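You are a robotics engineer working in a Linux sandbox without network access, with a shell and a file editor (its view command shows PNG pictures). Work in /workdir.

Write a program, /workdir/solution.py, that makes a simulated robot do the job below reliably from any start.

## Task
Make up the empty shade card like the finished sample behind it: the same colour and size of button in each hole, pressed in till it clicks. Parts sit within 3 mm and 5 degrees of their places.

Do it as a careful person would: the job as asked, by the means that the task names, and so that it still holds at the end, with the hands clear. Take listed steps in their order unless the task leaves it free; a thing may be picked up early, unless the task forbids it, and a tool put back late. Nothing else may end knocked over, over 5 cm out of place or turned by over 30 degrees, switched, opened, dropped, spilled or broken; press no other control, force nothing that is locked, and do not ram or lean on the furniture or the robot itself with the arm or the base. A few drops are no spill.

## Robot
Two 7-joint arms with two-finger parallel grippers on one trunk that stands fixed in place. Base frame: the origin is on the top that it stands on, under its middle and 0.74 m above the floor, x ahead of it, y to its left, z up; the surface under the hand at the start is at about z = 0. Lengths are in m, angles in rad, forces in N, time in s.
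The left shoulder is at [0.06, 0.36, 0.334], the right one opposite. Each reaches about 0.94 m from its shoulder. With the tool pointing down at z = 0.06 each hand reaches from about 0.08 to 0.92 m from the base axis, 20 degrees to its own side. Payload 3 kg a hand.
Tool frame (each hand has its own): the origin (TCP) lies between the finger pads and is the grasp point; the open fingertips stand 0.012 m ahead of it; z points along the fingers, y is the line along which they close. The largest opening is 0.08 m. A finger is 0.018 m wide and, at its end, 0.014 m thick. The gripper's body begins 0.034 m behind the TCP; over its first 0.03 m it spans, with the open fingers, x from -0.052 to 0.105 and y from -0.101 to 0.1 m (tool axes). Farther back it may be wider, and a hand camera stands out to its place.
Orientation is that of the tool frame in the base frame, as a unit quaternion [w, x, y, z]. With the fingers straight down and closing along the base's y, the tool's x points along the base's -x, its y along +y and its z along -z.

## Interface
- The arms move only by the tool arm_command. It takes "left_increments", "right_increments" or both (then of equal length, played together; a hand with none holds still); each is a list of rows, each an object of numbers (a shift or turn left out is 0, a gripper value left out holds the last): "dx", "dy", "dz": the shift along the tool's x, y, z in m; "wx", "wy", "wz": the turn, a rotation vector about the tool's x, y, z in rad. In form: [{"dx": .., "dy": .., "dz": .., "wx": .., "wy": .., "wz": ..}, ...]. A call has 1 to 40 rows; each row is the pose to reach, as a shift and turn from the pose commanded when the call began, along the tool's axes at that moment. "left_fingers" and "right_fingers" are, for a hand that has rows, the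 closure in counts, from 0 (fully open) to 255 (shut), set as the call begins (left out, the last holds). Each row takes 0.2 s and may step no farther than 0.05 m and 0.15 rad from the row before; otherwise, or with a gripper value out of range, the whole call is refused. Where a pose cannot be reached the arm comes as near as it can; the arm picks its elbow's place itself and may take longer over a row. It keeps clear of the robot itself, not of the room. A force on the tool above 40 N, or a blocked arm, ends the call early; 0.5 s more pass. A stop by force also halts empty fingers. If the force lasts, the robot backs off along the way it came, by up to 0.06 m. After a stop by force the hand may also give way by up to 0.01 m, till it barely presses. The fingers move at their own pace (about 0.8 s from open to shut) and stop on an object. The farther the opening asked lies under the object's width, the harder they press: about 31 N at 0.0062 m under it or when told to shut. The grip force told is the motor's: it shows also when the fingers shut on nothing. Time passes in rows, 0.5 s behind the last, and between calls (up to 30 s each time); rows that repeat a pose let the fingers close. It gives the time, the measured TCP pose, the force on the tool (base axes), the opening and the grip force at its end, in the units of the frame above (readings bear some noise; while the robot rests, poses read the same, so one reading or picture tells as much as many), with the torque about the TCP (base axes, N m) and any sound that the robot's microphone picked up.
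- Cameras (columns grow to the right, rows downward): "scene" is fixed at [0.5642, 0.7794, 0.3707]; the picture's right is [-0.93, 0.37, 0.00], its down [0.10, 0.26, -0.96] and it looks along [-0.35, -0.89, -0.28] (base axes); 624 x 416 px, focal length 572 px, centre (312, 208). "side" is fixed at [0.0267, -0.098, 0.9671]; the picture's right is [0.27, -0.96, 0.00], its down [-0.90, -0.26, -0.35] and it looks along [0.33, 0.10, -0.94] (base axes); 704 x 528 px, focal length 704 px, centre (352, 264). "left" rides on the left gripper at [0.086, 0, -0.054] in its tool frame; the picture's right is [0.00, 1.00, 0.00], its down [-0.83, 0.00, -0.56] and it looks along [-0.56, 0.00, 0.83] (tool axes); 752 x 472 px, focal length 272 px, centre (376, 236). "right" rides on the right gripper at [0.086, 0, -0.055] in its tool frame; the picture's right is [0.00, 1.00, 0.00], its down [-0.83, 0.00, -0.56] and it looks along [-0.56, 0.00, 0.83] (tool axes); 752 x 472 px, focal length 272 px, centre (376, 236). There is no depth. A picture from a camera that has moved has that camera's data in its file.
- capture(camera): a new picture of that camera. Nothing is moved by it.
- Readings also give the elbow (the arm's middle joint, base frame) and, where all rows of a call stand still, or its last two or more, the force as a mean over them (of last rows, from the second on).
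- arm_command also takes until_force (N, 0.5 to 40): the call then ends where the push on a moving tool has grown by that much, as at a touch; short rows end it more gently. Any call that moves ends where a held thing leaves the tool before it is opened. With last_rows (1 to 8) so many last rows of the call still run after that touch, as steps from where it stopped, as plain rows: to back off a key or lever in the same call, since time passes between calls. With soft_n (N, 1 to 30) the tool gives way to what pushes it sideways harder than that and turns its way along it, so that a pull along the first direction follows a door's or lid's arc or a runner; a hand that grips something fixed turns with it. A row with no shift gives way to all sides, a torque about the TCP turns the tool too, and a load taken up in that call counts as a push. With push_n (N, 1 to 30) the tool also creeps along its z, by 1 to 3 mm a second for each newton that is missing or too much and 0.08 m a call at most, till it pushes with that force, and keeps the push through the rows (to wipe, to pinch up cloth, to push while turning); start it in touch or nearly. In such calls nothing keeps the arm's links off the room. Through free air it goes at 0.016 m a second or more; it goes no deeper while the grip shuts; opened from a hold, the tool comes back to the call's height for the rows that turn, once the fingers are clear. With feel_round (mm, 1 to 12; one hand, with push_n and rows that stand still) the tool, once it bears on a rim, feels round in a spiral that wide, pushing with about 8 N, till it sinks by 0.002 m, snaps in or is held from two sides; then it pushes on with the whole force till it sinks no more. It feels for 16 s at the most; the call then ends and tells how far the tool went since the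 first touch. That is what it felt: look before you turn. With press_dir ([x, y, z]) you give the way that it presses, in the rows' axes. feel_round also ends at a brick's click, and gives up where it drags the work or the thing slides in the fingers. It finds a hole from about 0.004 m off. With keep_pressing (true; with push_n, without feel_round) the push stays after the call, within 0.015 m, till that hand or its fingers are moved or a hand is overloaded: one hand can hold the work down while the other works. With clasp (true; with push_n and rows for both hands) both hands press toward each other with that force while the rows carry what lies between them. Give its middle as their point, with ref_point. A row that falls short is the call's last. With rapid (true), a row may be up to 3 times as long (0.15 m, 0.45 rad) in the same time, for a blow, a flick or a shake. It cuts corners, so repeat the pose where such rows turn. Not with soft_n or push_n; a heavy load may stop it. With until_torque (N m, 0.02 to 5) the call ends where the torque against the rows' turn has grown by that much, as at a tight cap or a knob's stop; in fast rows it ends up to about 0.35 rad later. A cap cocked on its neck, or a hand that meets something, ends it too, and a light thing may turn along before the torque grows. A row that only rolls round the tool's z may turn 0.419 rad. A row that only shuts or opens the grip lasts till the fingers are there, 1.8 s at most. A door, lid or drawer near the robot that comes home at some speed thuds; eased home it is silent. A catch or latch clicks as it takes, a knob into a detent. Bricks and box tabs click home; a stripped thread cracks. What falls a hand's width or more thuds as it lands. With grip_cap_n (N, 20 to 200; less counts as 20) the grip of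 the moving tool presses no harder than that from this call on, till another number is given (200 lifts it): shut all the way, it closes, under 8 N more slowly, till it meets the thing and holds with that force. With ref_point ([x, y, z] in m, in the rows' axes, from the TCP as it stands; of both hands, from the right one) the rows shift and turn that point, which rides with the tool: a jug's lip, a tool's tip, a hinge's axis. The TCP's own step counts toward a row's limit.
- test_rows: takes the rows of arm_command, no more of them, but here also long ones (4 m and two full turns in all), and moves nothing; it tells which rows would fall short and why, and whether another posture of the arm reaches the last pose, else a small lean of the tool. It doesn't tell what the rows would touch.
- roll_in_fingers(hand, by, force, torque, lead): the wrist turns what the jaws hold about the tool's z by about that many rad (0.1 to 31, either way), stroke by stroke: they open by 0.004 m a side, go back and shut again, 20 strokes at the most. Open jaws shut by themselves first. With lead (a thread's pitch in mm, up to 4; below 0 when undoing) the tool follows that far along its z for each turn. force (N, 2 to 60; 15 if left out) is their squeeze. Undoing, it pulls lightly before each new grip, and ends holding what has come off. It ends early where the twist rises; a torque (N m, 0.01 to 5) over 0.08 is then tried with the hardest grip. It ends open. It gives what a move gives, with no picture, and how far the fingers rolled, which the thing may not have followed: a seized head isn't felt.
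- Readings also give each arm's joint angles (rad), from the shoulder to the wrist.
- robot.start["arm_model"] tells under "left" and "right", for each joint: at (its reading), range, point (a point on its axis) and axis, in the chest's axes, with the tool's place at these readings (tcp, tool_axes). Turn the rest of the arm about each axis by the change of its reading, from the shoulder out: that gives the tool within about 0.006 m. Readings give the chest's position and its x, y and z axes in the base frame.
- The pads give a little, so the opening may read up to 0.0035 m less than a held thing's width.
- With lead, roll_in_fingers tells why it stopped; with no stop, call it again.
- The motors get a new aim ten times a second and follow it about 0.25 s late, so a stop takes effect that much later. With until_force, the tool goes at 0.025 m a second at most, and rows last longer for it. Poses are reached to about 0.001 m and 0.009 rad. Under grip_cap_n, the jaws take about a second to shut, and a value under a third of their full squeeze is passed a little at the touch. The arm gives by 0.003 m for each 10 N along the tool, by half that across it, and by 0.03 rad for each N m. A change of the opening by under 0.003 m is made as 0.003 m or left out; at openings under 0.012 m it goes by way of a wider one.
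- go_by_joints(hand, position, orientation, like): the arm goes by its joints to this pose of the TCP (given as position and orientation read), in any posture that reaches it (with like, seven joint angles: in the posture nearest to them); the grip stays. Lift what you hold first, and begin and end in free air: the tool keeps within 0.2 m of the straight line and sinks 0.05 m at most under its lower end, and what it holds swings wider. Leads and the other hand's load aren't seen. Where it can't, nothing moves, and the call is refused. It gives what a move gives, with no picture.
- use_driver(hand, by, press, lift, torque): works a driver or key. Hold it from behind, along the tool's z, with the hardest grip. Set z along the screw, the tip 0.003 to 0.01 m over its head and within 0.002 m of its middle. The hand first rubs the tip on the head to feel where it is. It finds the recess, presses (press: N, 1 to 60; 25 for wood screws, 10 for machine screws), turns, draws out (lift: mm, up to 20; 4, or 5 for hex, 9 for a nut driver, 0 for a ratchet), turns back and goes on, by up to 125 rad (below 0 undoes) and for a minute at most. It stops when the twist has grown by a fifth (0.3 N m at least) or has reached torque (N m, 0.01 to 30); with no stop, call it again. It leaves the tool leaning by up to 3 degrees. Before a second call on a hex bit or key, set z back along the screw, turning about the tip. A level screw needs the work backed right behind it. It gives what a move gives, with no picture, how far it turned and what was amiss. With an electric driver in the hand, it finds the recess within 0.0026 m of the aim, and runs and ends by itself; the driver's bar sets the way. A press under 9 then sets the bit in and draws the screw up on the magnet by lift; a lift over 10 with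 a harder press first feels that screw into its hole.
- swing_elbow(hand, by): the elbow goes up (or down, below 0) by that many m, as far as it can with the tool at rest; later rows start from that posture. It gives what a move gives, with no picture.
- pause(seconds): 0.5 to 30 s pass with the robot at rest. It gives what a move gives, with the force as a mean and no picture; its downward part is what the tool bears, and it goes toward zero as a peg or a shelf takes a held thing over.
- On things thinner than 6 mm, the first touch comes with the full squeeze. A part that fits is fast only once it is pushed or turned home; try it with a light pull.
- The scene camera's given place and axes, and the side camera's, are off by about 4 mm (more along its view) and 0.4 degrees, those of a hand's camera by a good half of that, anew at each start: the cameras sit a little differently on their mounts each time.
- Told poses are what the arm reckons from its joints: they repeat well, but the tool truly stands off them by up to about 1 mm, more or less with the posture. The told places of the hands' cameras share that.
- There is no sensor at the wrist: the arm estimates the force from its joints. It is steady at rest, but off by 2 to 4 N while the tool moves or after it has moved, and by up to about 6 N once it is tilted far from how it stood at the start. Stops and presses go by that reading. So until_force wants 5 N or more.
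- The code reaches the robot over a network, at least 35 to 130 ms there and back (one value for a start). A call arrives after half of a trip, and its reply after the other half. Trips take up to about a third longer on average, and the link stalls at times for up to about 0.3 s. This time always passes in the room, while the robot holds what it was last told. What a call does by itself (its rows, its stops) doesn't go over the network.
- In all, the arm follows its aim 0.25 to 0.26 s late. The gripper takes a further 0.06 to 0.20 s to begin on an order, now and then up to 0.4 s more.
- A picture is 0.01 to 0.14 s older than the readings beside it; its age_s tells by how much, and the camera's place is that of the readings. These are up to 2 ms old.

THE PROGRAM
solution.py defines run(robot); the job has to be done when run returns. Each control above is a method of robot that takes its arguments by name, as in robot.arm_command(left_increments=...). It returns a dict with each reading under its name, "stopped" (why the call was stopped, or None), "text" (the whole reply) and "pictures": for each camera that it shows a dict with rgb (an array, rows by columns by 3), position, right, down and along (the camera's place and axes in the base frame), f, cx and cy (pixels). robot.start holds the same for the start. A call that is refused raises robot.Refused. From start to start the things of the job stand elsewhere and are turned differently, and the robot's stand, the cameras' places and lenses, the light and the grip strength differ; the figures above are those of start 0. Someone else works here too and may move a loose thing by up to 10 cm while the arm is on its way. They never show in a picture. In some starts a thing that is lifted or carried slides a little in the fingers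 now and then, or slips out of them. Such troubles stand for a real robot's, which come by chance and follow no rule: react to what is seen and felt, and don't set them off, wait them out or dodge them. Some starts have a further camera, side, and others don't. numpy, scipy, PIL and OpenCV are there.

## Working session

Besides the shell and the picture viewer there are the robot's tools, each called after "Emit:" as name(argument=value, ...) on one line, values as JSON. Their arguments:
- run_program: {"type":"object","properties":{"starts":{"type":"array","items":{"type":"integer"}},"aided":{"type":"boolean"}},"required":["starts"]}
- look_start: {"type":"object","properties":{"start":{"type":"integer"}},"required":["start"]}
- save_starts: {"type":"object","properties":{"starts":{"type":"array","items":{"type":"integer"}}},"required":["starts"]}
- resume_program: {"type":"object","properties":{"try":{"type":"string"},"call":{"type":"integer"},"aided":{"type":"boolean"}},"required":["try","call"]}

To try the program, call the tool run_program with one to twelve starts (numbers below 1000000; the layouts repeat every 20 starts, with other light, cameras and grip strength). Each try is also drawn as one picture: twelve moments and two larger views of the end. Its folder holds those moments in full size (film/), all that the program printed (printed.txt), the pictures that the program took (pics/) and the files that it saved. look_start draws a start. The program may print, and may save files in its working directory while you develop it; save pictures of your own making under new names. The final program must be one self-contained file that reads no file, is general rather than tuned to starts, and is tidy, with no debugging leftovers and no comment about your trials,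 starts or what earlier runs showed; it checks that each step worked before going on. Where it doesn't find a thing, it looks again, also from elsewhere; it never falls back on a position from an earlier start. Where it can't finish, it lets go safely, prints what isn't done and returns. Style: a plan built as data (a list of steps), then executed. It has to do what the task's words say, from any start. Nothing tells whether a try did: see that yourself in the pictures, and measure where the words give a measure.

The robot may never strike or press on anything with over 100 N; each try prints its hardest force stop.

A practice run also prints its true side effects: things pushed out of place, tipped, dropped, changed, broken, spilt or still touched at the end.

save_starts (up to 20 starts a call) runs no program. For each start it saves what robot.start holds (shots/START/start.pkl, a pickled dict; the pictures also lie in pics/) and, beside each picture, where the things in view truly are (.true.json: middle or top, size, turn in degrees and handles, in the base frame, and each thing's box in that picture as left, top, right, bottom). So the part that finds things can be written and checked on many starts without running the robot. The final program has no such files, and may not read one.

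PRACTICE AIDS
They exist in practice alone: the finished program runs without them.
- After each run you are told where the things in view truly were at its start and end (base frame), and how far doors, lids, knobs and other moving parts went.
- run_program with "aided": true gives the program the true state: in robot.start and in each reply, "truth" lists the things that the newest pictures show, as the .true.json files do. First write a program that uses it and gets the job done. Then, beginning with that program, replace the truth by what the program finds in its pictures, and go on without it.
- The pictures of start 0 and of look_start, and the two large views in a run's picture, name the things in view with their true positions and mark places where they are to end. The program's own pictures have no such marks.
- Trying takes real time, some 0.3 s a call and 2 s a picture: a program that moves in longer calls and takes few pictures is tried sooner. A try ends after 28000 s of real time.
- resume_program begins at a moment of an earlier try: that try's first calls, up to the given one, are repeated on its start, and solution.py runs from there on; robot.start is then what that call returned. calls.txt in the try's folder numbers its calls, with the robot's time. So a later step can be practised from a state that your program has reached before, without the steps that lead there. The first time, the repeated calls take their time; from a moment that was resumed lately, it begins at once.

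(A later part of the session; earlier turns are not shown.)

View /workdir/dev/m_side0.jpg

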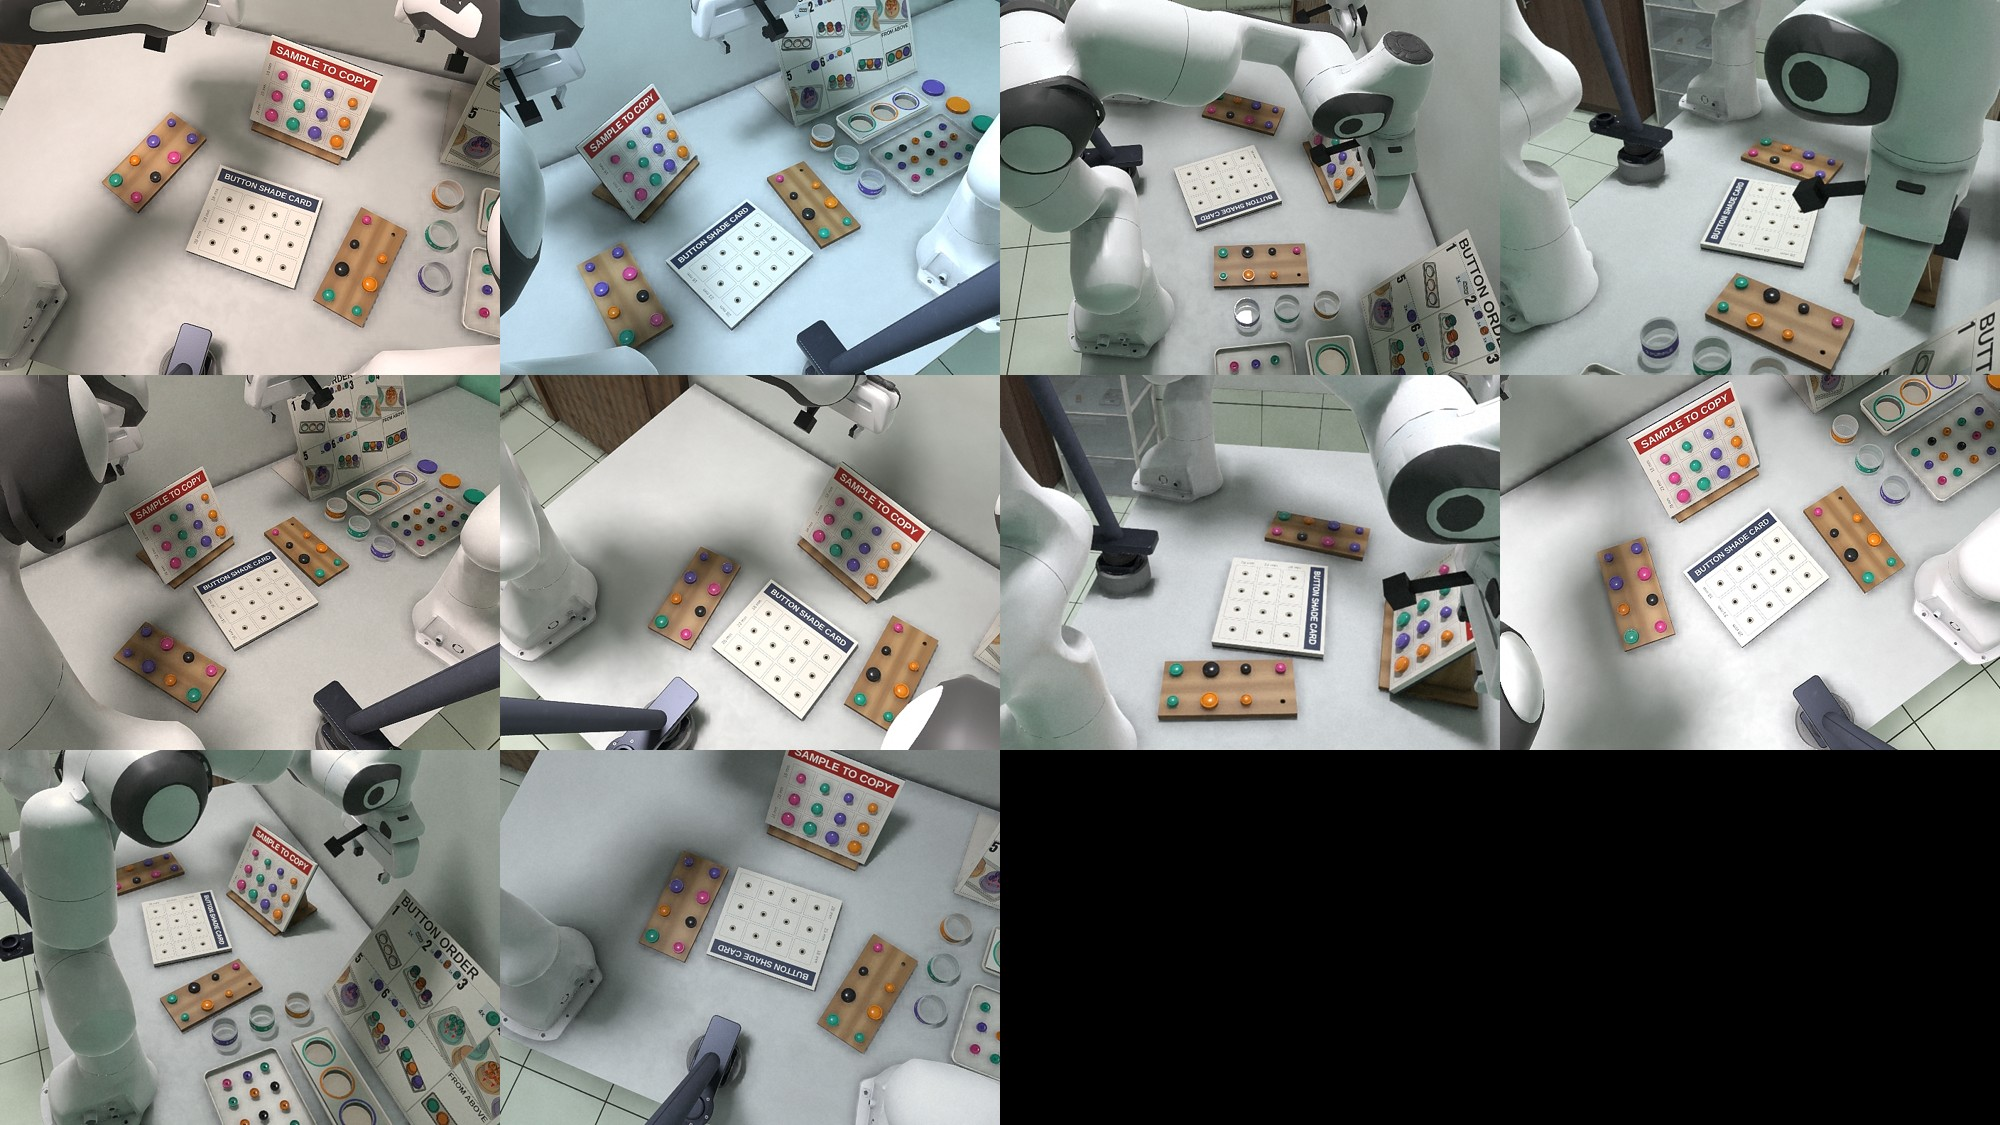

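View /workdir/dev/m_side1.jpg

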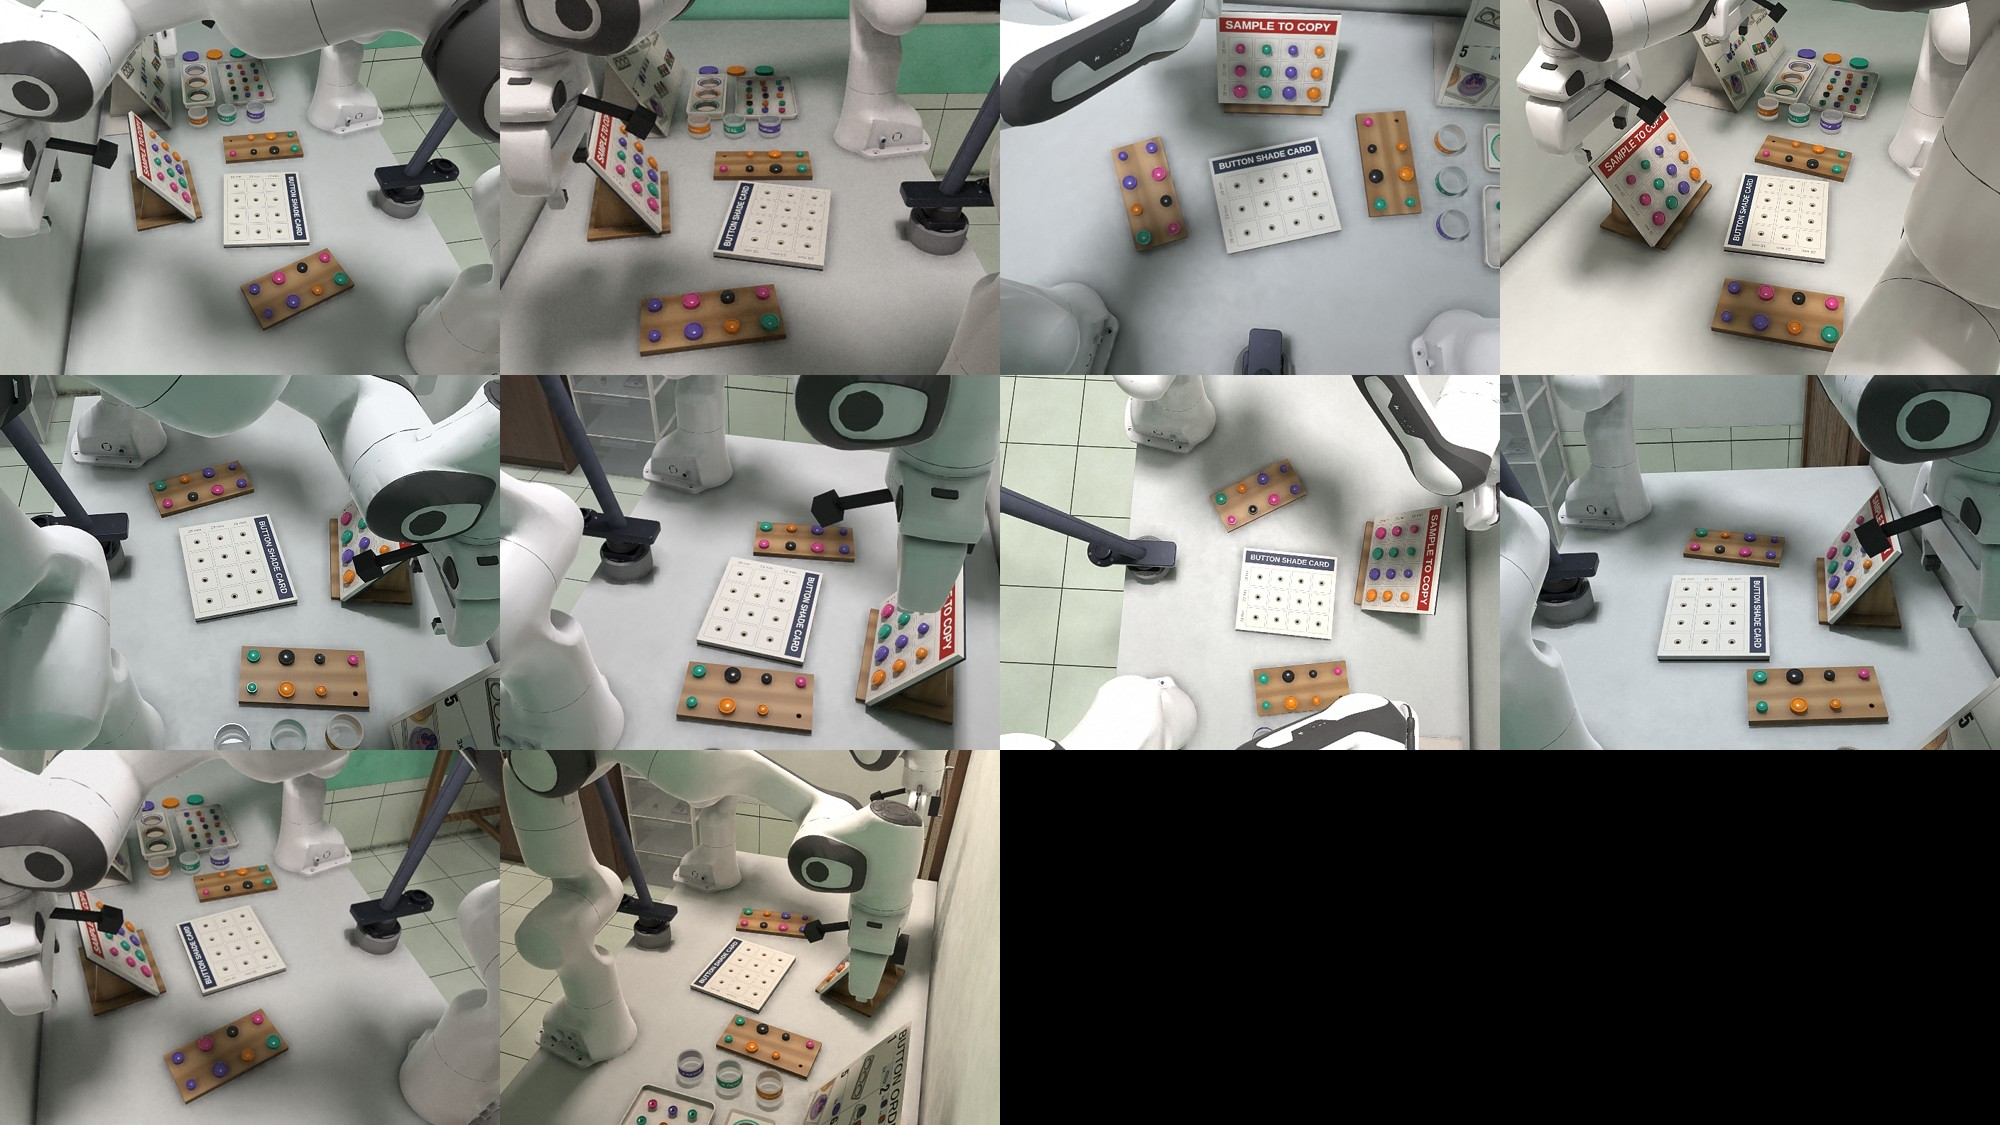

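```bash
cd /workdir; cat > dev/base.py <<'E'
import numpy as np, pickle, time
from scipy.spatial.transform import Rotation as Rot
def q2R(q): return Rot.from_quat([q[1],q[2],q[3],q[0]]).as_matrix()
DOWN=np.diag([-1.,1,-1])
def down(yaw=0,pitch=0):
    return Rot.from_euler('z',yaw).as_matrix()@Rot.from_euler('y',pitch).as_matrix()@DOWN
LOG=[]
class Arm:
    def __init__(s,robot,name):
        s.r=robot; s.n=name; s.take(robot.start); s.cp=s.p.copy(); s.cR=s.R.copy()
    def take(s,rep):
        s.rep=rep; s.p=np.array(rep[s.n+'_position']); s.R=q2R(rep[s.n+'_orientation'])
    def move(s,p,R=None,fingers=None,step=0.04,hold=0,**kw):
        R=s.cR if R is None else R; p=np.array(p,float)
        d=s.cR.T@(p-s.cp); w=Rot.from_matrix(s.cR.T@R).as_rotvec()
        n=max(1,int(np.ceil(max(np.linalg.norm(d)/step,np.linalg.norm(w)/0.14))))
        rows=[dict(zip(['dx','dy','dz','wx','wy','wz'],map(float,np.r_[d,w]*(i+1)/n))) for i in range(n)]
        rows+=[rows[-1]]*hold
        a={s.n+'_increments':rows}
        if fingers is not None: a[s.n+'_fingers']=int(round(255*(1-fingers/0.08)))
        t=time.time(); rep=s.r.arm_command(**a,**kw); s.take(rep)
        print('move',s.n,np.round(p,4),'err mm',np.round((s.p-p)*1e3,2),'rot',np.round(Rot.from_matrix(s.R@R.T).as_rotvec(),4),'F',rep[s.n+'_contact_force'],'w',rep[s.n+'_width'],rep[s.n+'_gripper_force'],'t',rep['t'],rep['stopped'],list(rep['pictures']),round(time.time()-t,2), [ (k,rep[k]) for k in rep if 'sound' in k])
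        if rep['stopped']: s.cp,s.cR=s.p.copy(),s.R.copy()
        else: s.cp,s.cR=p,R
        return rep
    def look(s,tag):
        t=time.time(); rep=s.r.capture(camera=s.n); LOG.append((tag,s.n,rep)); pickle.dump(LOG,open('log.pkl','wb'))
        print('look',tag,round(time.time()-t,2)); return rep
E
cat dev/base.py > solution.py; cat >> solution.py <<'E'
def run(robot):
    L=Arm(robot,'left'); R=Arm(robot,'right')
    print(robot.start['truth'])
    rep=L.move([0.40,0.2,0.25],down(0,0.5)); print(rep['text']); print(rep.keys())
    rep=L.look('Lblock'); print(rep['text']); print(rep.keys())
    R.move([0.36,-0.27,0.28],down(0,0.5)); R.look('Rblock')
    R.move([0.36,-0.36,0.28],down(0,0))
    L.move([0.40,-0.05,0.22],down(0,0)); L.look('sample')
    L.move([0.44,-0.06,0.16],down(0,-0.2)); L.look('sample2')
    L.move([0.30,-0.04,0.15],down(0,0)); L.look('card')
    L.move([0.30,-0.04,0.06],down(0,0),fingers=0.03); L.look('card2')
    L.move([0.305,0.259,0.06],down(0,0),fingers=0.04); L.look('btn')
    L.move([0.305,0.259,0.0265],down(0,0),step=0.01); L.look('btn2')
    L.move([0.305,0.259,0.0265],fingers=0.0,hold=3); L.look('btn3')
    L.move([0.305,0.259,0.07],step=0.01); L.look('btn4')
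    LOG.append(('scene','scene',robot.capture(camera='scene')))
    L.move([0.42,0.5,0.28],down(0,0));
    LOG.append(('scene','scene',robot.capture(camera='scene')))
    L.move([0.44,0.55,0.31],down(1.2,0));
    LOG.append(('scene','scene',robot.capture(camera='scene')))
    L.look('end')
E
```

```text
(no output)
```

Emit:
run_program(starts=[0], aided=true)

```text
start 0: the program ran to its end; ended at 26 s after 27 calls; force stops 0; side effects: shade teal large is still touched; picture: runs/002_start0/film.png
truly, at the start (base frame, m): empty shade card middle [0.296, -0.038, 0.007], turned -94.0 degrees; large teal button middle [0.305, 0.259, 0.014], turned 67.0 degrees; medium orange button middle [0.357, 0.237, 0.014], turned 67.0 degrees; large purple button middle [0.408, 0.215, 0.014], turned 67.0 degrees; small purple button middle [0.46, 0.193, 0.014], turned 67.0 degrees; medium pink button middle [0.283, 0.206, 0.014], turned 67.0 degrees; large pink button middle [0.385, 0.161, 0.014], turned 67.0 degrees; medium purple button middle [0.437, 0.139, 0.014], turned 67.0 degrees; medium teal button middle [0.2, -0.208, 0.014], turned 76.0 degrees; small pink button middle [0.363, -0.248, 0.014], turned 76.0 degrees; small teal button middle [0.186, -0.264, 0.014], turned 76.0 degrees; large orange button middle [0.24, -0.277, 0.014], turned 76.0 degrees; small orange button middle [0.295, -0.291, 0.014], turned 76.0 degrees; finished sample card middle [0.556, -0.082, 0.091], turned -99.0 degrees; orange button pot middle [0.455, -0.39, 0.021], turned -90.0 degrees; button block middle [0.371, 0.199, 0.006], turned -113.0 degrees
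truly, at the end (base frame, m): empty shade card middle [0.296, -0.038, 0.007], turned -94.0 degrees; large teal button middle [0.44, 0.55, 0.298], turned 136.0 degrees; medium orange button middle [0.357, 0.237, 0.014], turned 67.0 degrees; large purple button middle [0.408, 0.215, 0.014], turned 67.0 degrees; small purple button middle [0.46, 0.193, 0.014], turned 67.0 degrees; medium pink button middle [0.283, 0.206, 0.014], turned 67.0 degrees; large pink button middle [0.385, 0.161, 0.014], turned 67.0 degrees; medium purple button middle [0.437, 0.139, 0.014], turned 67.0 degrees; medium teal button middle [0.2, -0.208, 0.014], turned 76.0 degrees; small pink button middle [0.363, -0.248, 0.014], turned 76.0 degrees; small teal button middle [0.186, -0.264, 0.014], turned 76.0 degrees; large orange button middle [0.24, -0.277, 0.014], turned 76.0 degrees; small orange button middle [0.295, -0.291, 0.014], turned 76.0 degrees; teal button pot middle [0.37, -0.39, 0.021], turned -90.0 degrees; purple button pot middle [0.285, -0.39, 0.021], turned -90.0 degrees; orange button pot middle [0.455, -0.39, 0.021], turned -90.0 degrees
51, -0.3439, 0.639]
left joints allow a turn about the tool's z of: [3.84, -1.745]
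chest position: [-0.0002, -0.0002, 0.3339]
chest axes: [[1.0, 0.0, 0.0], [0.0, 1.0, 0.0], [0.0, 0.0, 1.0]]
dict_keys(['stopped', 'text', 't', 'left_position', 'left_orientation', 'left_contact_force', 'left_ft_torque', 'left_width', 'left_gripper_force', 'left_joint angles', 'left_elbow', 'right_position', 'right_orientation', 'right_contact_force', 'right_ft_torque', 'right_width', 'right_gripper_force', 'right_joint angles', 'right_elbow', "left joints allow a turn about the tool's z of", 'chest position', 'chest axes', 'truth', 'pictures'])
look Lblock 0.93
taken
dict_keys(['stopped', 'text', 'taken', 'truth', 'pictures'])
move right [ 0.36 -0.27  0.28] err mm [-0.3 -0.9  0. ] rot [-0.0009  0.0011  0.0044] F [-0.8, -1.2, 1.5] w 0.08 0.0 t 3.4 None [] 1.34 []
look Rblock 0.94
move right [ 0.36 -0.36  0.28] err mm [-0.8  0.   0.4] rot [0.006 0.004 0.004] F [0.1, 0.5, 0.3] w 0.08 0.0 t 4.8 None [] 0.8 []
move left [ 0.4  -0.05  0.22] err mm [ 0.9  0.3 -0.4] rot [ 0.     0.    -0.004] F [-1.5, 0.0, 1.3] w 0.08 0.0 t 7.5 None [] 1.72 []
look sample 1.23
move left [ 0.44 -0.06  0.16] err mm [0.4 0.2 0.3] rot [-0.0002  0.0036  0.002 ] F [-1.6, 0.4, 0.5] w 0.08 0.1 t 8.6 None [] 1.04 []
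look sample2 0.79
move left [ 0.3  -0.04  0.15] err mm [-0.2 -0.2  0. ] rot [ 0.    -0.004  0.004] F [-0.6, 1.5, -0.5] w 0.08 0.0 t 10.8 None [] 1.59 []
look card 0.9
move left [ 0.3  -0.04  0.06] err mm [ 0.3 -0.5 -0.2] rot [ 0.004 -0.002 -0.002] F [-0.9, 0.8, 0.4] w 0.0304 0.0 t 12.0 None [] 1.12 []
look card2 0.85
move left [0.305 0.259 0.06 ] err mm [-0.2 -0.3  0.5] rot [-0.004  0.    -0.004] F [-1.6, 1.1, 0.4] w 0.0394 0.2 t 16.5 None [] 2.67 []
look btn 1.13
move left [0.305  0.259  0.0265] err mm [ 0.1 -0.5  0. ] rot [-0.002  0.    -0.002] F [-1.0, 1.8, 0.0] w 0.0394 0.0 t 17.9 None [] 1.17 []
look btn2 0.84
move left [0.305  0.259  0.0265] err mm [ 0.  -0.4  0. ] rot [ 0.     0.    -0.002] F [-1.0, 1.8, -0.1] w 0.0262 30.6 t 19.7 None [] 1.48 []
look btn3 0.88
move left [0.305 0.259 0.07 ] err mm [-0.1 -0.3  0.4] rot [-0.002  0.    -0.004] F [-1.1, 1.6, -0.1] w 0.0261 31.4 t 21.4 None [] 1.6 []
look btn4 0.81
move left [0.42 0.5  0.28] err mm [-0.7  0.3  0.7] rot [-0.002  0.    -0.002] F [-1.0, 0.6, -0.3] w 0.0262 30.7 t 23.9 None [] 2.23 []
move left [0.44 0.55 0.31] err mm [ 0.5 -0.3  0.8] rot [-0.0017 -0.0011 -0.0018] F [-0.9, 1.0, 1.0] w 0.0262 30.9 t 26.3 None [] 2.1 []
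look end 0.67
```

```bash
cd /workdir; ls -R runs/002_start0 | head -60; cut -c1-400 runs/002_start0/printed.txt | head -30; cat runs/002_start0/calls.txt | cut -c1-200 | head
```

```text
runs/002_start0:
calls.txt
film
film.png
log.pkl
pics
printed.txt
solution.py

runs/002_start0/film:
00_0s.png
01_8s.png
02_8s.png
03_16s.png
04_16s.png
05_21s.png
06_21s.png
07_24s.png
08_24s.png
09_26s.png
10_26s.png
11_26s.png

runs/002_start0/pics:
000_left.json
000_left.png
000_right.json
000_right.png
000_scene.json
000_scene.png
000_side.json
000_side.png
002_left.json
002_left.png
004_right.json
004_right.png
008_left.json
008_left.png
010_left.json
010_left.png
012_left.json
012_left.png
014_left.json
014_left.png
017_left.json
017_left.png
019_left.json
019_left.png
021_left.json
021_left.png
023_left.json
023_left.png
024_scene.json
024_scene.png
026_scene.json
026_scene.png
028_scene.json
028_scene.png
029_left.json
029_left.png
[{'name': 'empty shade card', 'centre': [0.296, -0.038, 0.007], 'size': [0.22, 0.19, 0.014], 'yaw': -94.0, 'tilt': 0, 'foot_top_z': [0.0, 0.014]}, {'name': 'large teal button', 'centre': [0.305, 0.259, 0.014], 'size': [0.028, 0.028, 0.017], 'yaw': 67.0, 'tilt': 0, 'foot_top_z': [0.005, 0.022]}, {'name': 'medium orange button', 'centre': [0.357, 0.237, 0.014], 'size': [0.023, 0.023, 0.017], 'yaw': 
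move left [0.4  0.2  0.25] err mm [-0.5 -0.4  0.5] rot [-0.0005 -0.0028  0.0063] F [-2.0, 2.0, 1.8] w 0.08 0.1 t 1.4 None [] 0.9 []
t: 1.4
left_position: [0.3995, 0.1996, 0.2505]
left_orientation: [-0.246, -0.003, 0.969, -0.001]
left_contact_force: [-2.0, 2.0, 1.8]
left_ft_torque: [-0.01, -0.19, 0.09]
left_width: 0.08
left_gripper_force: 0.1
left_joint angles: [0.052, -0.133, 0.3, 2.398, 0.206, 1.347, 0.251]
left_elbow: [0.095, 0.3342, 0.6581]
right_position: [0.6156, -0.2765, 0.2695]
right_orientation: [0.001, 0.0, 1.0, 0.0]
right_contact_force: [-0.3, -0.2, -0.1]
right_ft_torque: [0.05, -0.08, 0.0]
right_width: 0.08
right_gripper_force: 0.1
right_joint angles: [0.101, 0.108, 0.049, 2.101, -0.007, 0.93, 0.154]
right_elbow: [0.1751, -0.3439, 0.639]
left joints allow a turn about the tool's z of: [3.84, -1.745]
chest position: [-0.0002, -0.0002, 0.3339]
chest axes: [[1.0, 0.0, 0.0], [0.0, 1.0, 0.0], [0.0, 0.0, 1.0]]
dict_keys(['stopped', 'text', 't', 'left_position', 'left_orientation', 'left_contact_force', 'left_ft_torque', 'left_width', 'left_gripper_force', 'left_joint angles', 'left_elbow', 'right_position', 'right_orientation', 'right_contact_force', 'right_ft_torque', 'right_width', 'right_gripper_force', 'right_joint angles', 'right_elbow', "left joints allow a turn about the tool's z of", 'chest posi
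look Lblock 0.93
taken
dict_keys(['stopped', 'text', 'taken', 'truth', 'pictures'])
move right [ 0.36 -0.27  0.28] err mm [-0.3 -0.9  0. ] rot [-0.0009  0.0011  0.0044] F [-0.8, -1.2, 1.5] w 0.08 0.0 t 3.4 None [] 1.34 []
look Rblock 0.94
move right [ 0.36 -0.36  0.28] err mm [-0.8  0.   0.4] rot [0.006 0.004 0.004] F [0.1, 0.5, 0.3] w 0.08 0.0 t 4.8 None [] 0.8 []
move left [ 0.4  -0.05  0.22] err mm [ 0.9  0.3 -0.4] rot [ 0.     0.    -0.004] F [-1.5, 0.0, 1.3] w 0.08 0.0 t 7.5 None [] 1.72 []
1 1.4 s arm_command
2 1.4 s capture
3 3.4 s arm_command
4 3.5 s capture
5 4.8 s arm_command
6 7.5 s arm_command
7 7.6 s capture
8 8.6 s arm_command
9 8.7 s capture
10 10.8 s arm_command
```

View /workdir/runs/002_start0/film.png

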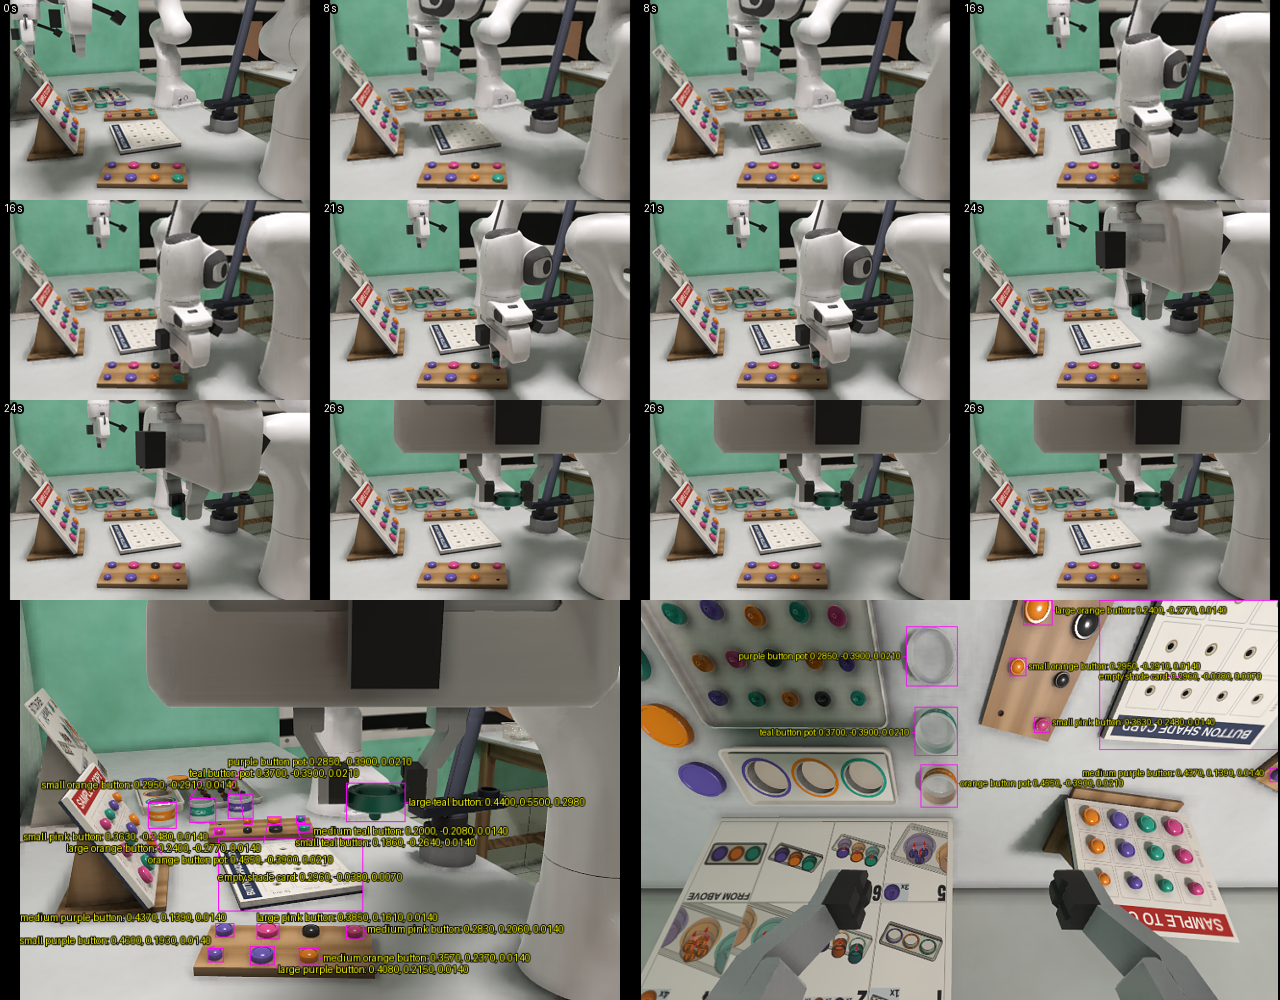

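```bash
cd /workdir; cat > dev/mont.py <<'E'
import sys
from PIL import Image
def mont(files,out,cols=2,crop=None,scale=1):
    ims=[Image.open(f).convert('RGB') if isinstance(f,str) else Image.fromarray(f) for f in files]
    if crop: ims=[i.crop(crop) for i in ims]
    ims=[i.resize((int(i.width*scale),int(i.height*scale)),Image.BICUBIC) for i in ims]
    W=max(i.width for i in ims);H=max(i.height for i in ims)
    im=Image.new('RGB',(W*cols,H*((len(ims)+cols-1)//cols)))
    for k,i in enumerate(ims): im.paste(i,(k%cols*W,k//cols*H))
    im.save(out)
E
python3 -c "
from dev.mont import *
p='runs/002_start0/pics/'
mont([p+x+'.png' for x in ['002_left','004_right','008_left','010_left','012_left','014_left']],'dev/a.png')
mont([p+x+'.png' for x in ['017_left','019_left','021_left','023_left']],'dev/b.png',crop=(256,200,496,400),scale=3)
mont([p+'028_scene.png'],'dev/c.png',cols=1,crop=(270,100,480,260),scale=4)
"
```

```text
(no output)
```

View /workdir/dev/a.png

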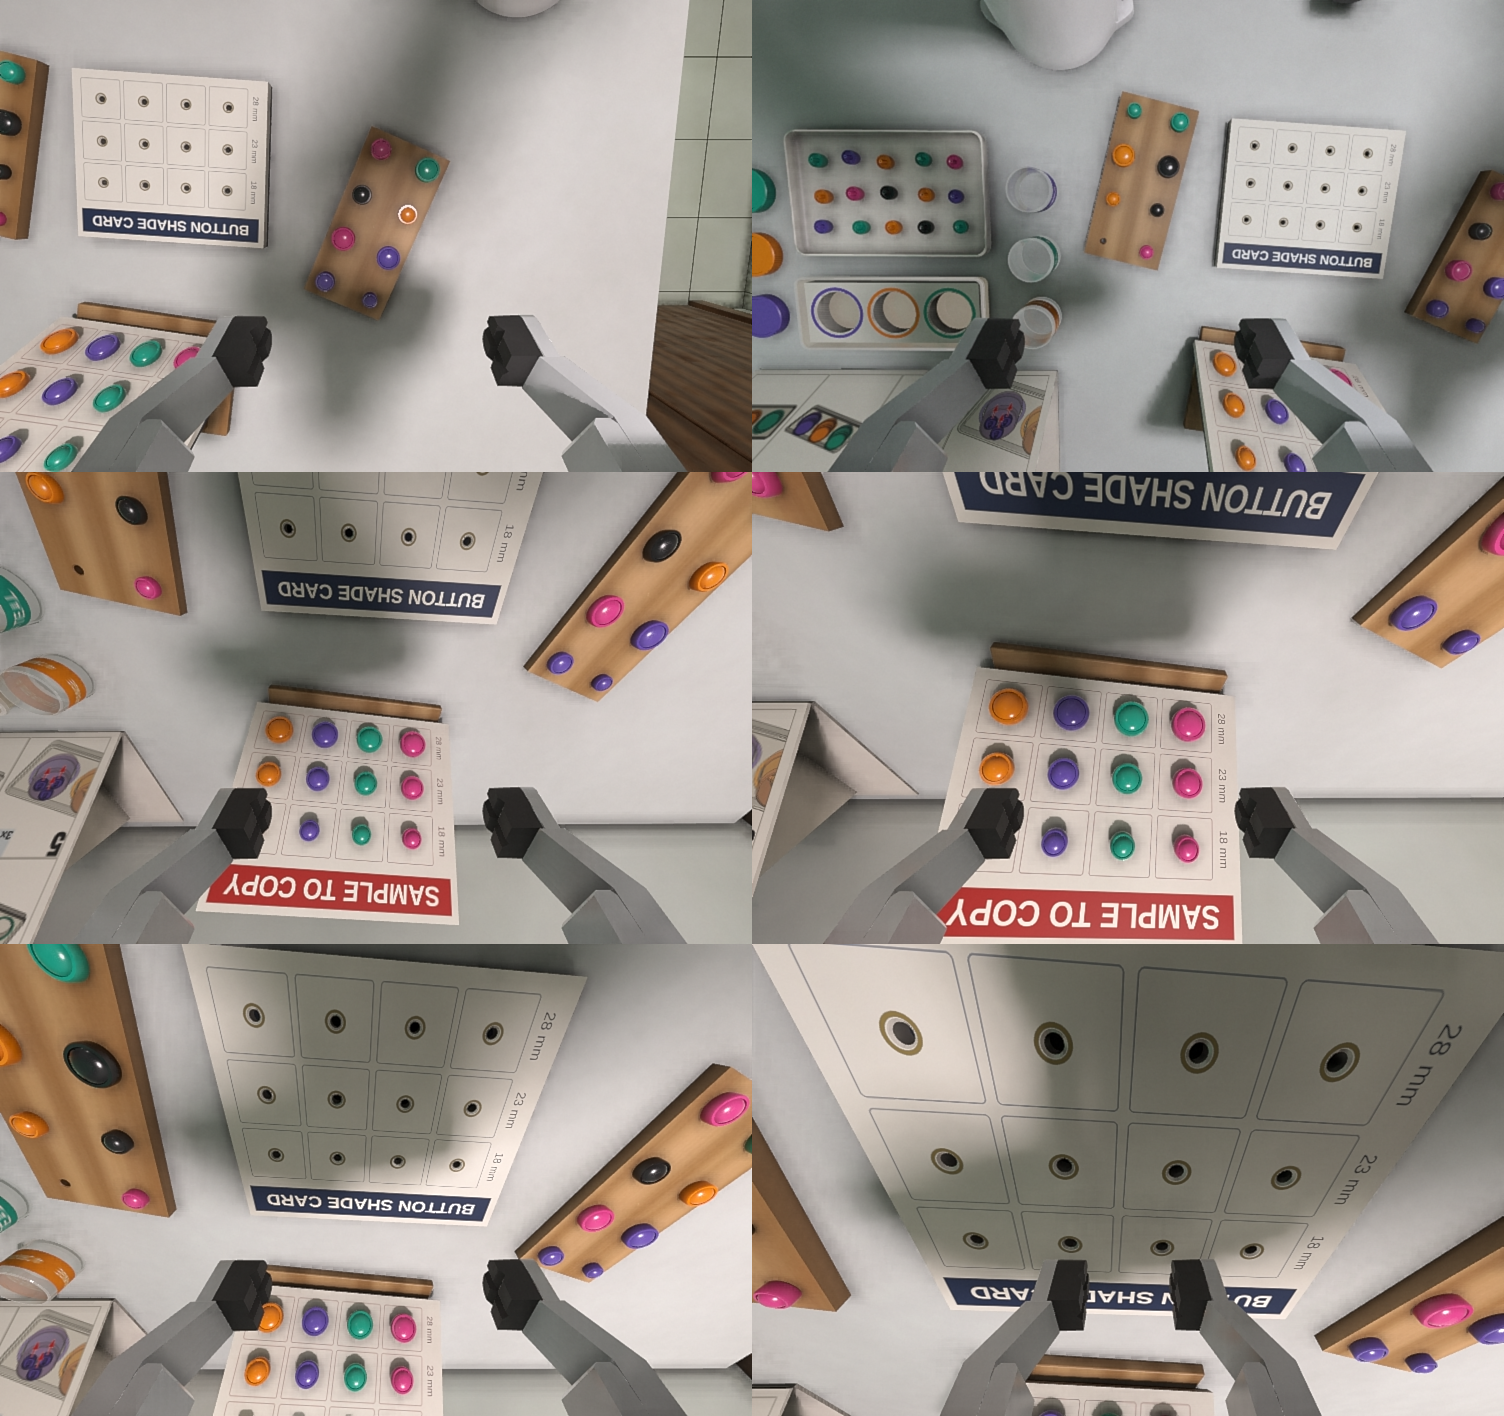

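View /workdir/dev/b.png

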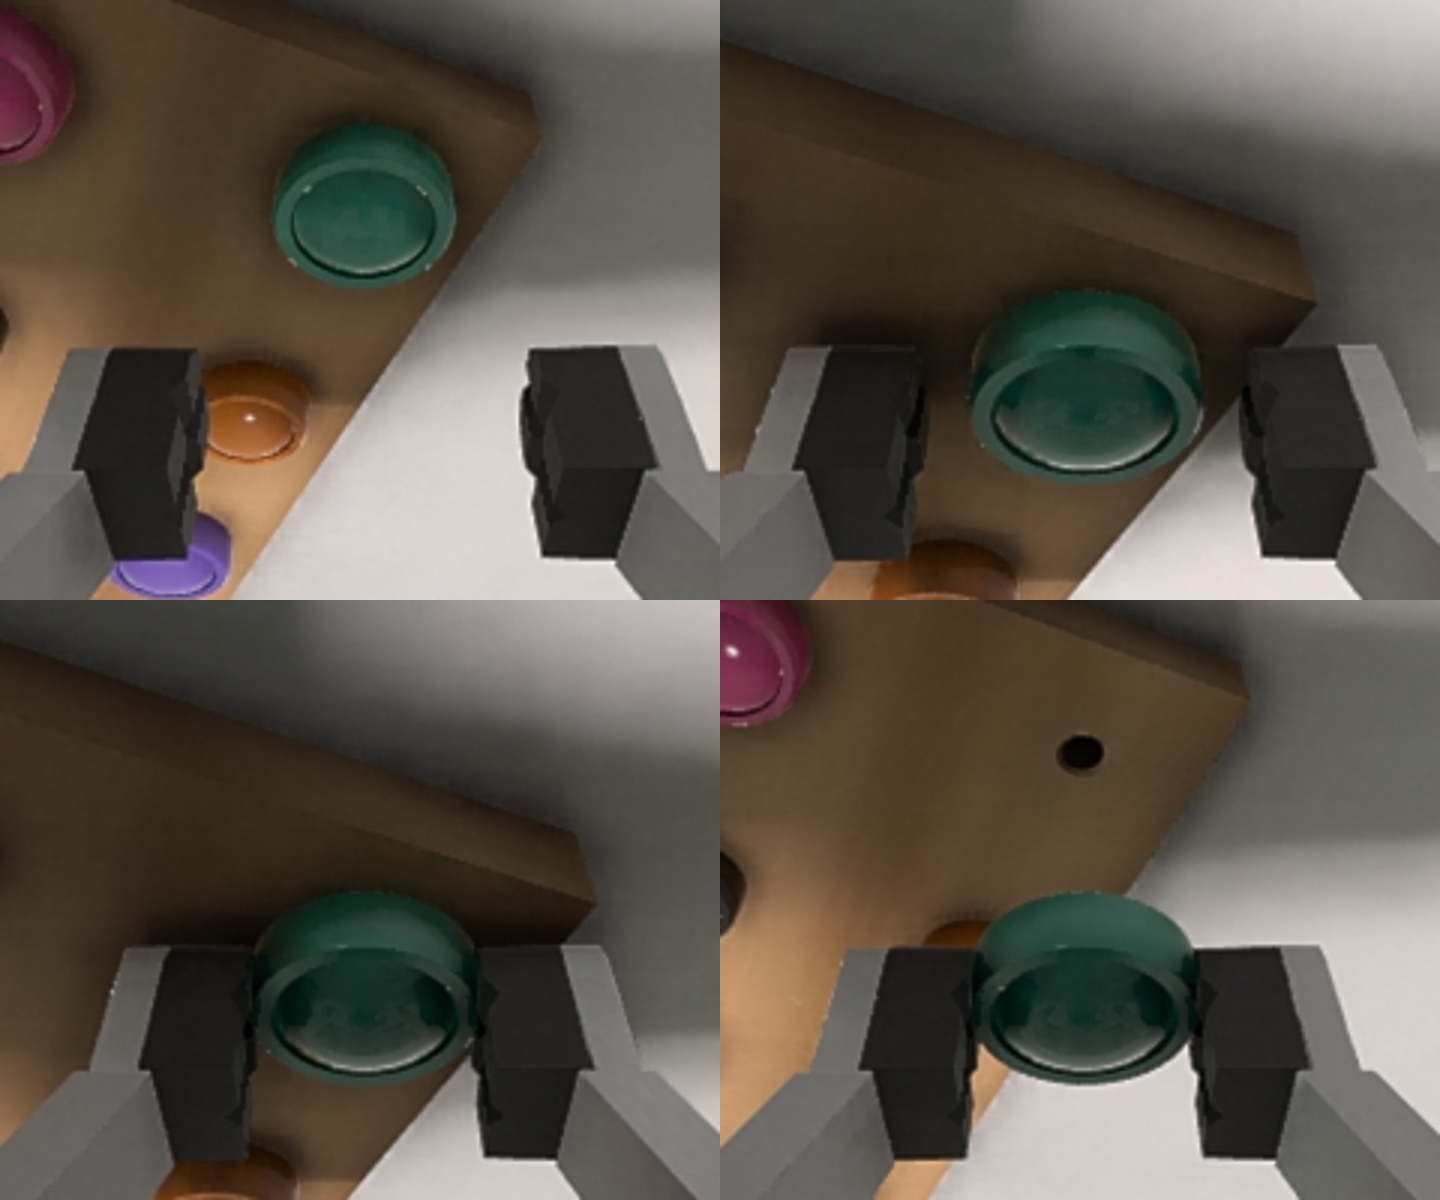

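View /workdir/dev/c.png

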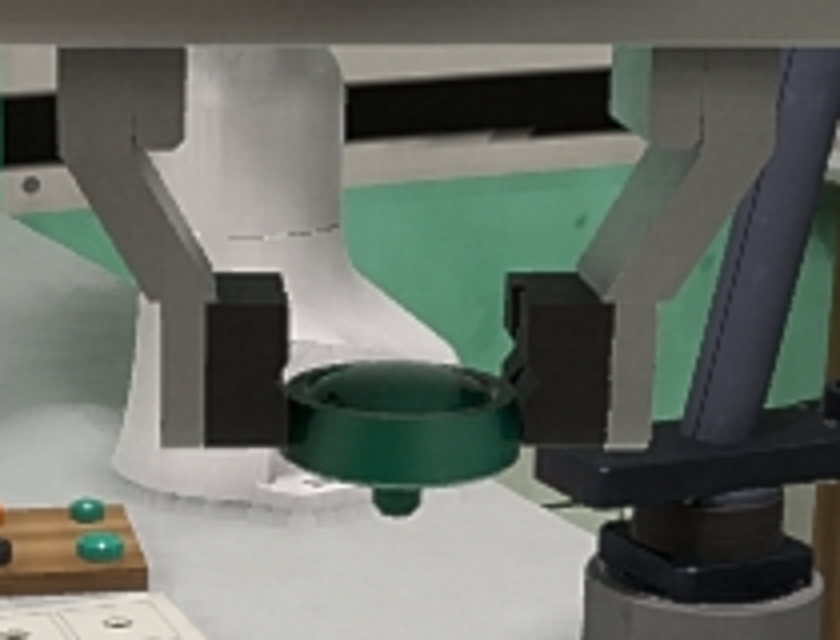

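```bash
cd /workdir; cat > dev/g1.py <<'E'
import pickle,numpy as np,cv2
from PIL import Image
L=pickle.load(open('runs/002_start0/log.pkl','rb'))
def rect(p,c,yaw,z,w,h,res):
    u=np.arange(-w/2,w/2,res); v=np.arange(h/2,-h/2,-res)
    U,V=np.meshgrid(u,v); cs,sn=np.cos(yaw),np.sin(yaw)
    P=np.stack([c[0]+cs*U-sn*V,c[1]+sn*U+cs*V,0*U+z],-1)-p['position']
    Z=P@p['along']; x=p['cx']+p['f']*(P@p['right'])/Z-.5; y=p['cy']+p['f']*(P@p['down'])/Z-.5
    return cv2.remap(p['rgb'],x.astype('f4'),y.astype('f4'),cv2.INTER_CUBIC)
ims=[]
for tag,n,r in L:
    p=r['pictures'][n]; print(tag,{k:v for k,v in p.items() if k!='rgb'})
    if tag in('Lblock','Rblock','card','card2'): ims.append(rect(p,(0.296,-0.038),np.radians(-94),0.014,0.24,0.21,1/3000))
from mont import mont
mont(ims,'dev/a.png')
E
python3 dev/g1.py
```

```text
Lblock {'position': array([0.3504, 0.1996, 0.3394]), 'right': array([-4.2e-03,  1.0e+00, -7.0e-04]), 'down': array([0.9949, 0.0042, 0.1004]), 'along': array([ 1.004e-01, -4.000e-04, -9.949e-01]), 'f': 272.4, 'cx': 376.0, 'cy': 236.0, 'age_s': 0.033}
Rblock {'position': array([ 0.3104, -0.2701,  0.3692]), 'right': array([-0.0031,  1.    , -0.0016]), 'down': array([0.9952, 0.0033, 0.0971]), 'along': array([ 0.0971, -0.0012, -0.9952]), 'f': 272.4, 'cx': 376.0, 'cy': 236.0, 'age_s': 0.027}
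sample {'position': array([ 0.3156, -0.0489,  0.2744]), 'right': array([ 3.6e-03,  1.0e+00, -5.0e-04]), 'down': array([ 0.8266, -0.0026,  0.5629]), 'along': array([ 0.5629, -0.0024, -0.8266]), 'f': 272.4, 'cx': 376.0, 'cy': 236.0, 'age_s': 0.035}
sample2 {'position': array([ 0.3455, -0.0593,  0.197 ]), 'right': array([-0.0014,  1.    , -0.0012]), 'down': array([0.7012, 0.0018, 0.7129]), 'along': array([ 7.129e-01,  1.000e-04, -7.012e-01]), 'f': 272.4, 'cx': 376.0, 'cy': 236.0, 'age_s': 0.045}
card {'position': array([ 0.2144, -0.04  ,  0.2044]), 'right': array([-4.5e-03,  1.0e+00, -6.0e-04]), 'down': array([0.825 , 0.0041, 0.5651]), 'along': array([ 0.5651,  0.002 , -0.825 ]), 'f': 272.4, 'cx': 376.0, 'cy': 236.0, 'age_s': 0.026}
card2 {'position': array([ 0.2148, -0.0401,  0.1147]), 'right': array([0.0012, 1.    , 0.0022]), 'down': array([ 0.8259, -0.0023,  0.5639]), 'along': array([ 0.5639,  0.0012, -0.8259]), 'f': 272.4, 'cx': 376.0, 'cy': 236.0, 'age_s': 0.023}
btn {'position': array([0.2192, 0.2595, 0.1151]), 'right': array([ 0.0029,  1.    , -0.0031]), 'down': array([ 8.264e-01, -8.000e-04,  5.631e-01]), 'along': array([ 0.563 , -0.0042, -0.8264]), 'f': 272.4, 'cx': 376.0, 'cy': 236.0, 'age_s': 0.038}
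btn2 {'position': array([0.2198, 0.2592, 0.081 ]), 'right': array([ 0.0024,  1.    , -0.0018]), 'down': array([ 0.8261, -0.001 ,  0.5634]), 'along': array([ 0.5634, -0.0028, -0.8261]), 'f': 272.4, 'cx': 376.0, 'cy': 236.0, 'age_s': 0.025}
btn3 {'position': array([0.2198, 0.2592, 0.081 ]), 'right': array([ 0.0024,  1.    , -0.0018]), 'down': array([ 0.8262, -0.001 ,  0.5633]), 'along': array([ 0.5633, -0.0028, -0.8262]), 'f': 272.4, 'cx': 376.0, 'cy': 236.0, 'age_s': 0.035}
btn4 {'position': array([0.2191, 0.2594, 0.1248]), 'right': array([ 0.0027,  1.    , -0.0019]), 'down': array([ 0.8261, -0.0013,  0.5635]), 'along': array([ 0.5635, -0.0031, -0.8261]), 'f': 272.4, 'cx': 376.0, 'cy': 236.0, 'age_s': 0.022}
scene {'position': array([0.5642, 0.7794, 0.3707]), 'right': array([-0.9295,  0.3688,  0.    ]), 'down': array([ 0.1027,  0.2588, -0.9605]), 'along': array([-0.3543, -0.8928, -0.2784]), 'f': 571.5, 'cx': 312.0, 'cy': 208.0, 'age_s': 0.061}
scene {'position': array([0.5642, 0.7794, 0.3707]), 'right': array([-0.9295,  0.3688,  0.    ]), 'down': array([ 0.1027,  0.2588, -0.9605]), 'along': array([-0.3543, -0.8928, -0.2784]), 'f': 571.5, 'cx': 312.0, 'cy': 208.0, 'age_s': 0.065}
scene {'position': array([0.5642, 0.7794, 0.3707]), 'right': array([-0.9295,  0.3688,  0.    ]), 'down': array([ 0.1027,  0.2588, -0.9605]), 'along': array([-0.3543, -0.8928, -0.2784]), 'f': 571.5, 'cx': 312.0, 'cy': 208.0, 'age_s': 0.066}
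end {'position': array([0.4096, 0.4702, 0.3655]), 'right': array([-0.9318,  0.3629, -0.0017]), 'down': array([0.2995, 0.7716, 0.5612]), 'along': array([ 0.2049,  0.5224, -0.8277]), 'f': 272.4, 'cx': 376.0, 'cy': 236.0, 'age_s': 0.054}
```

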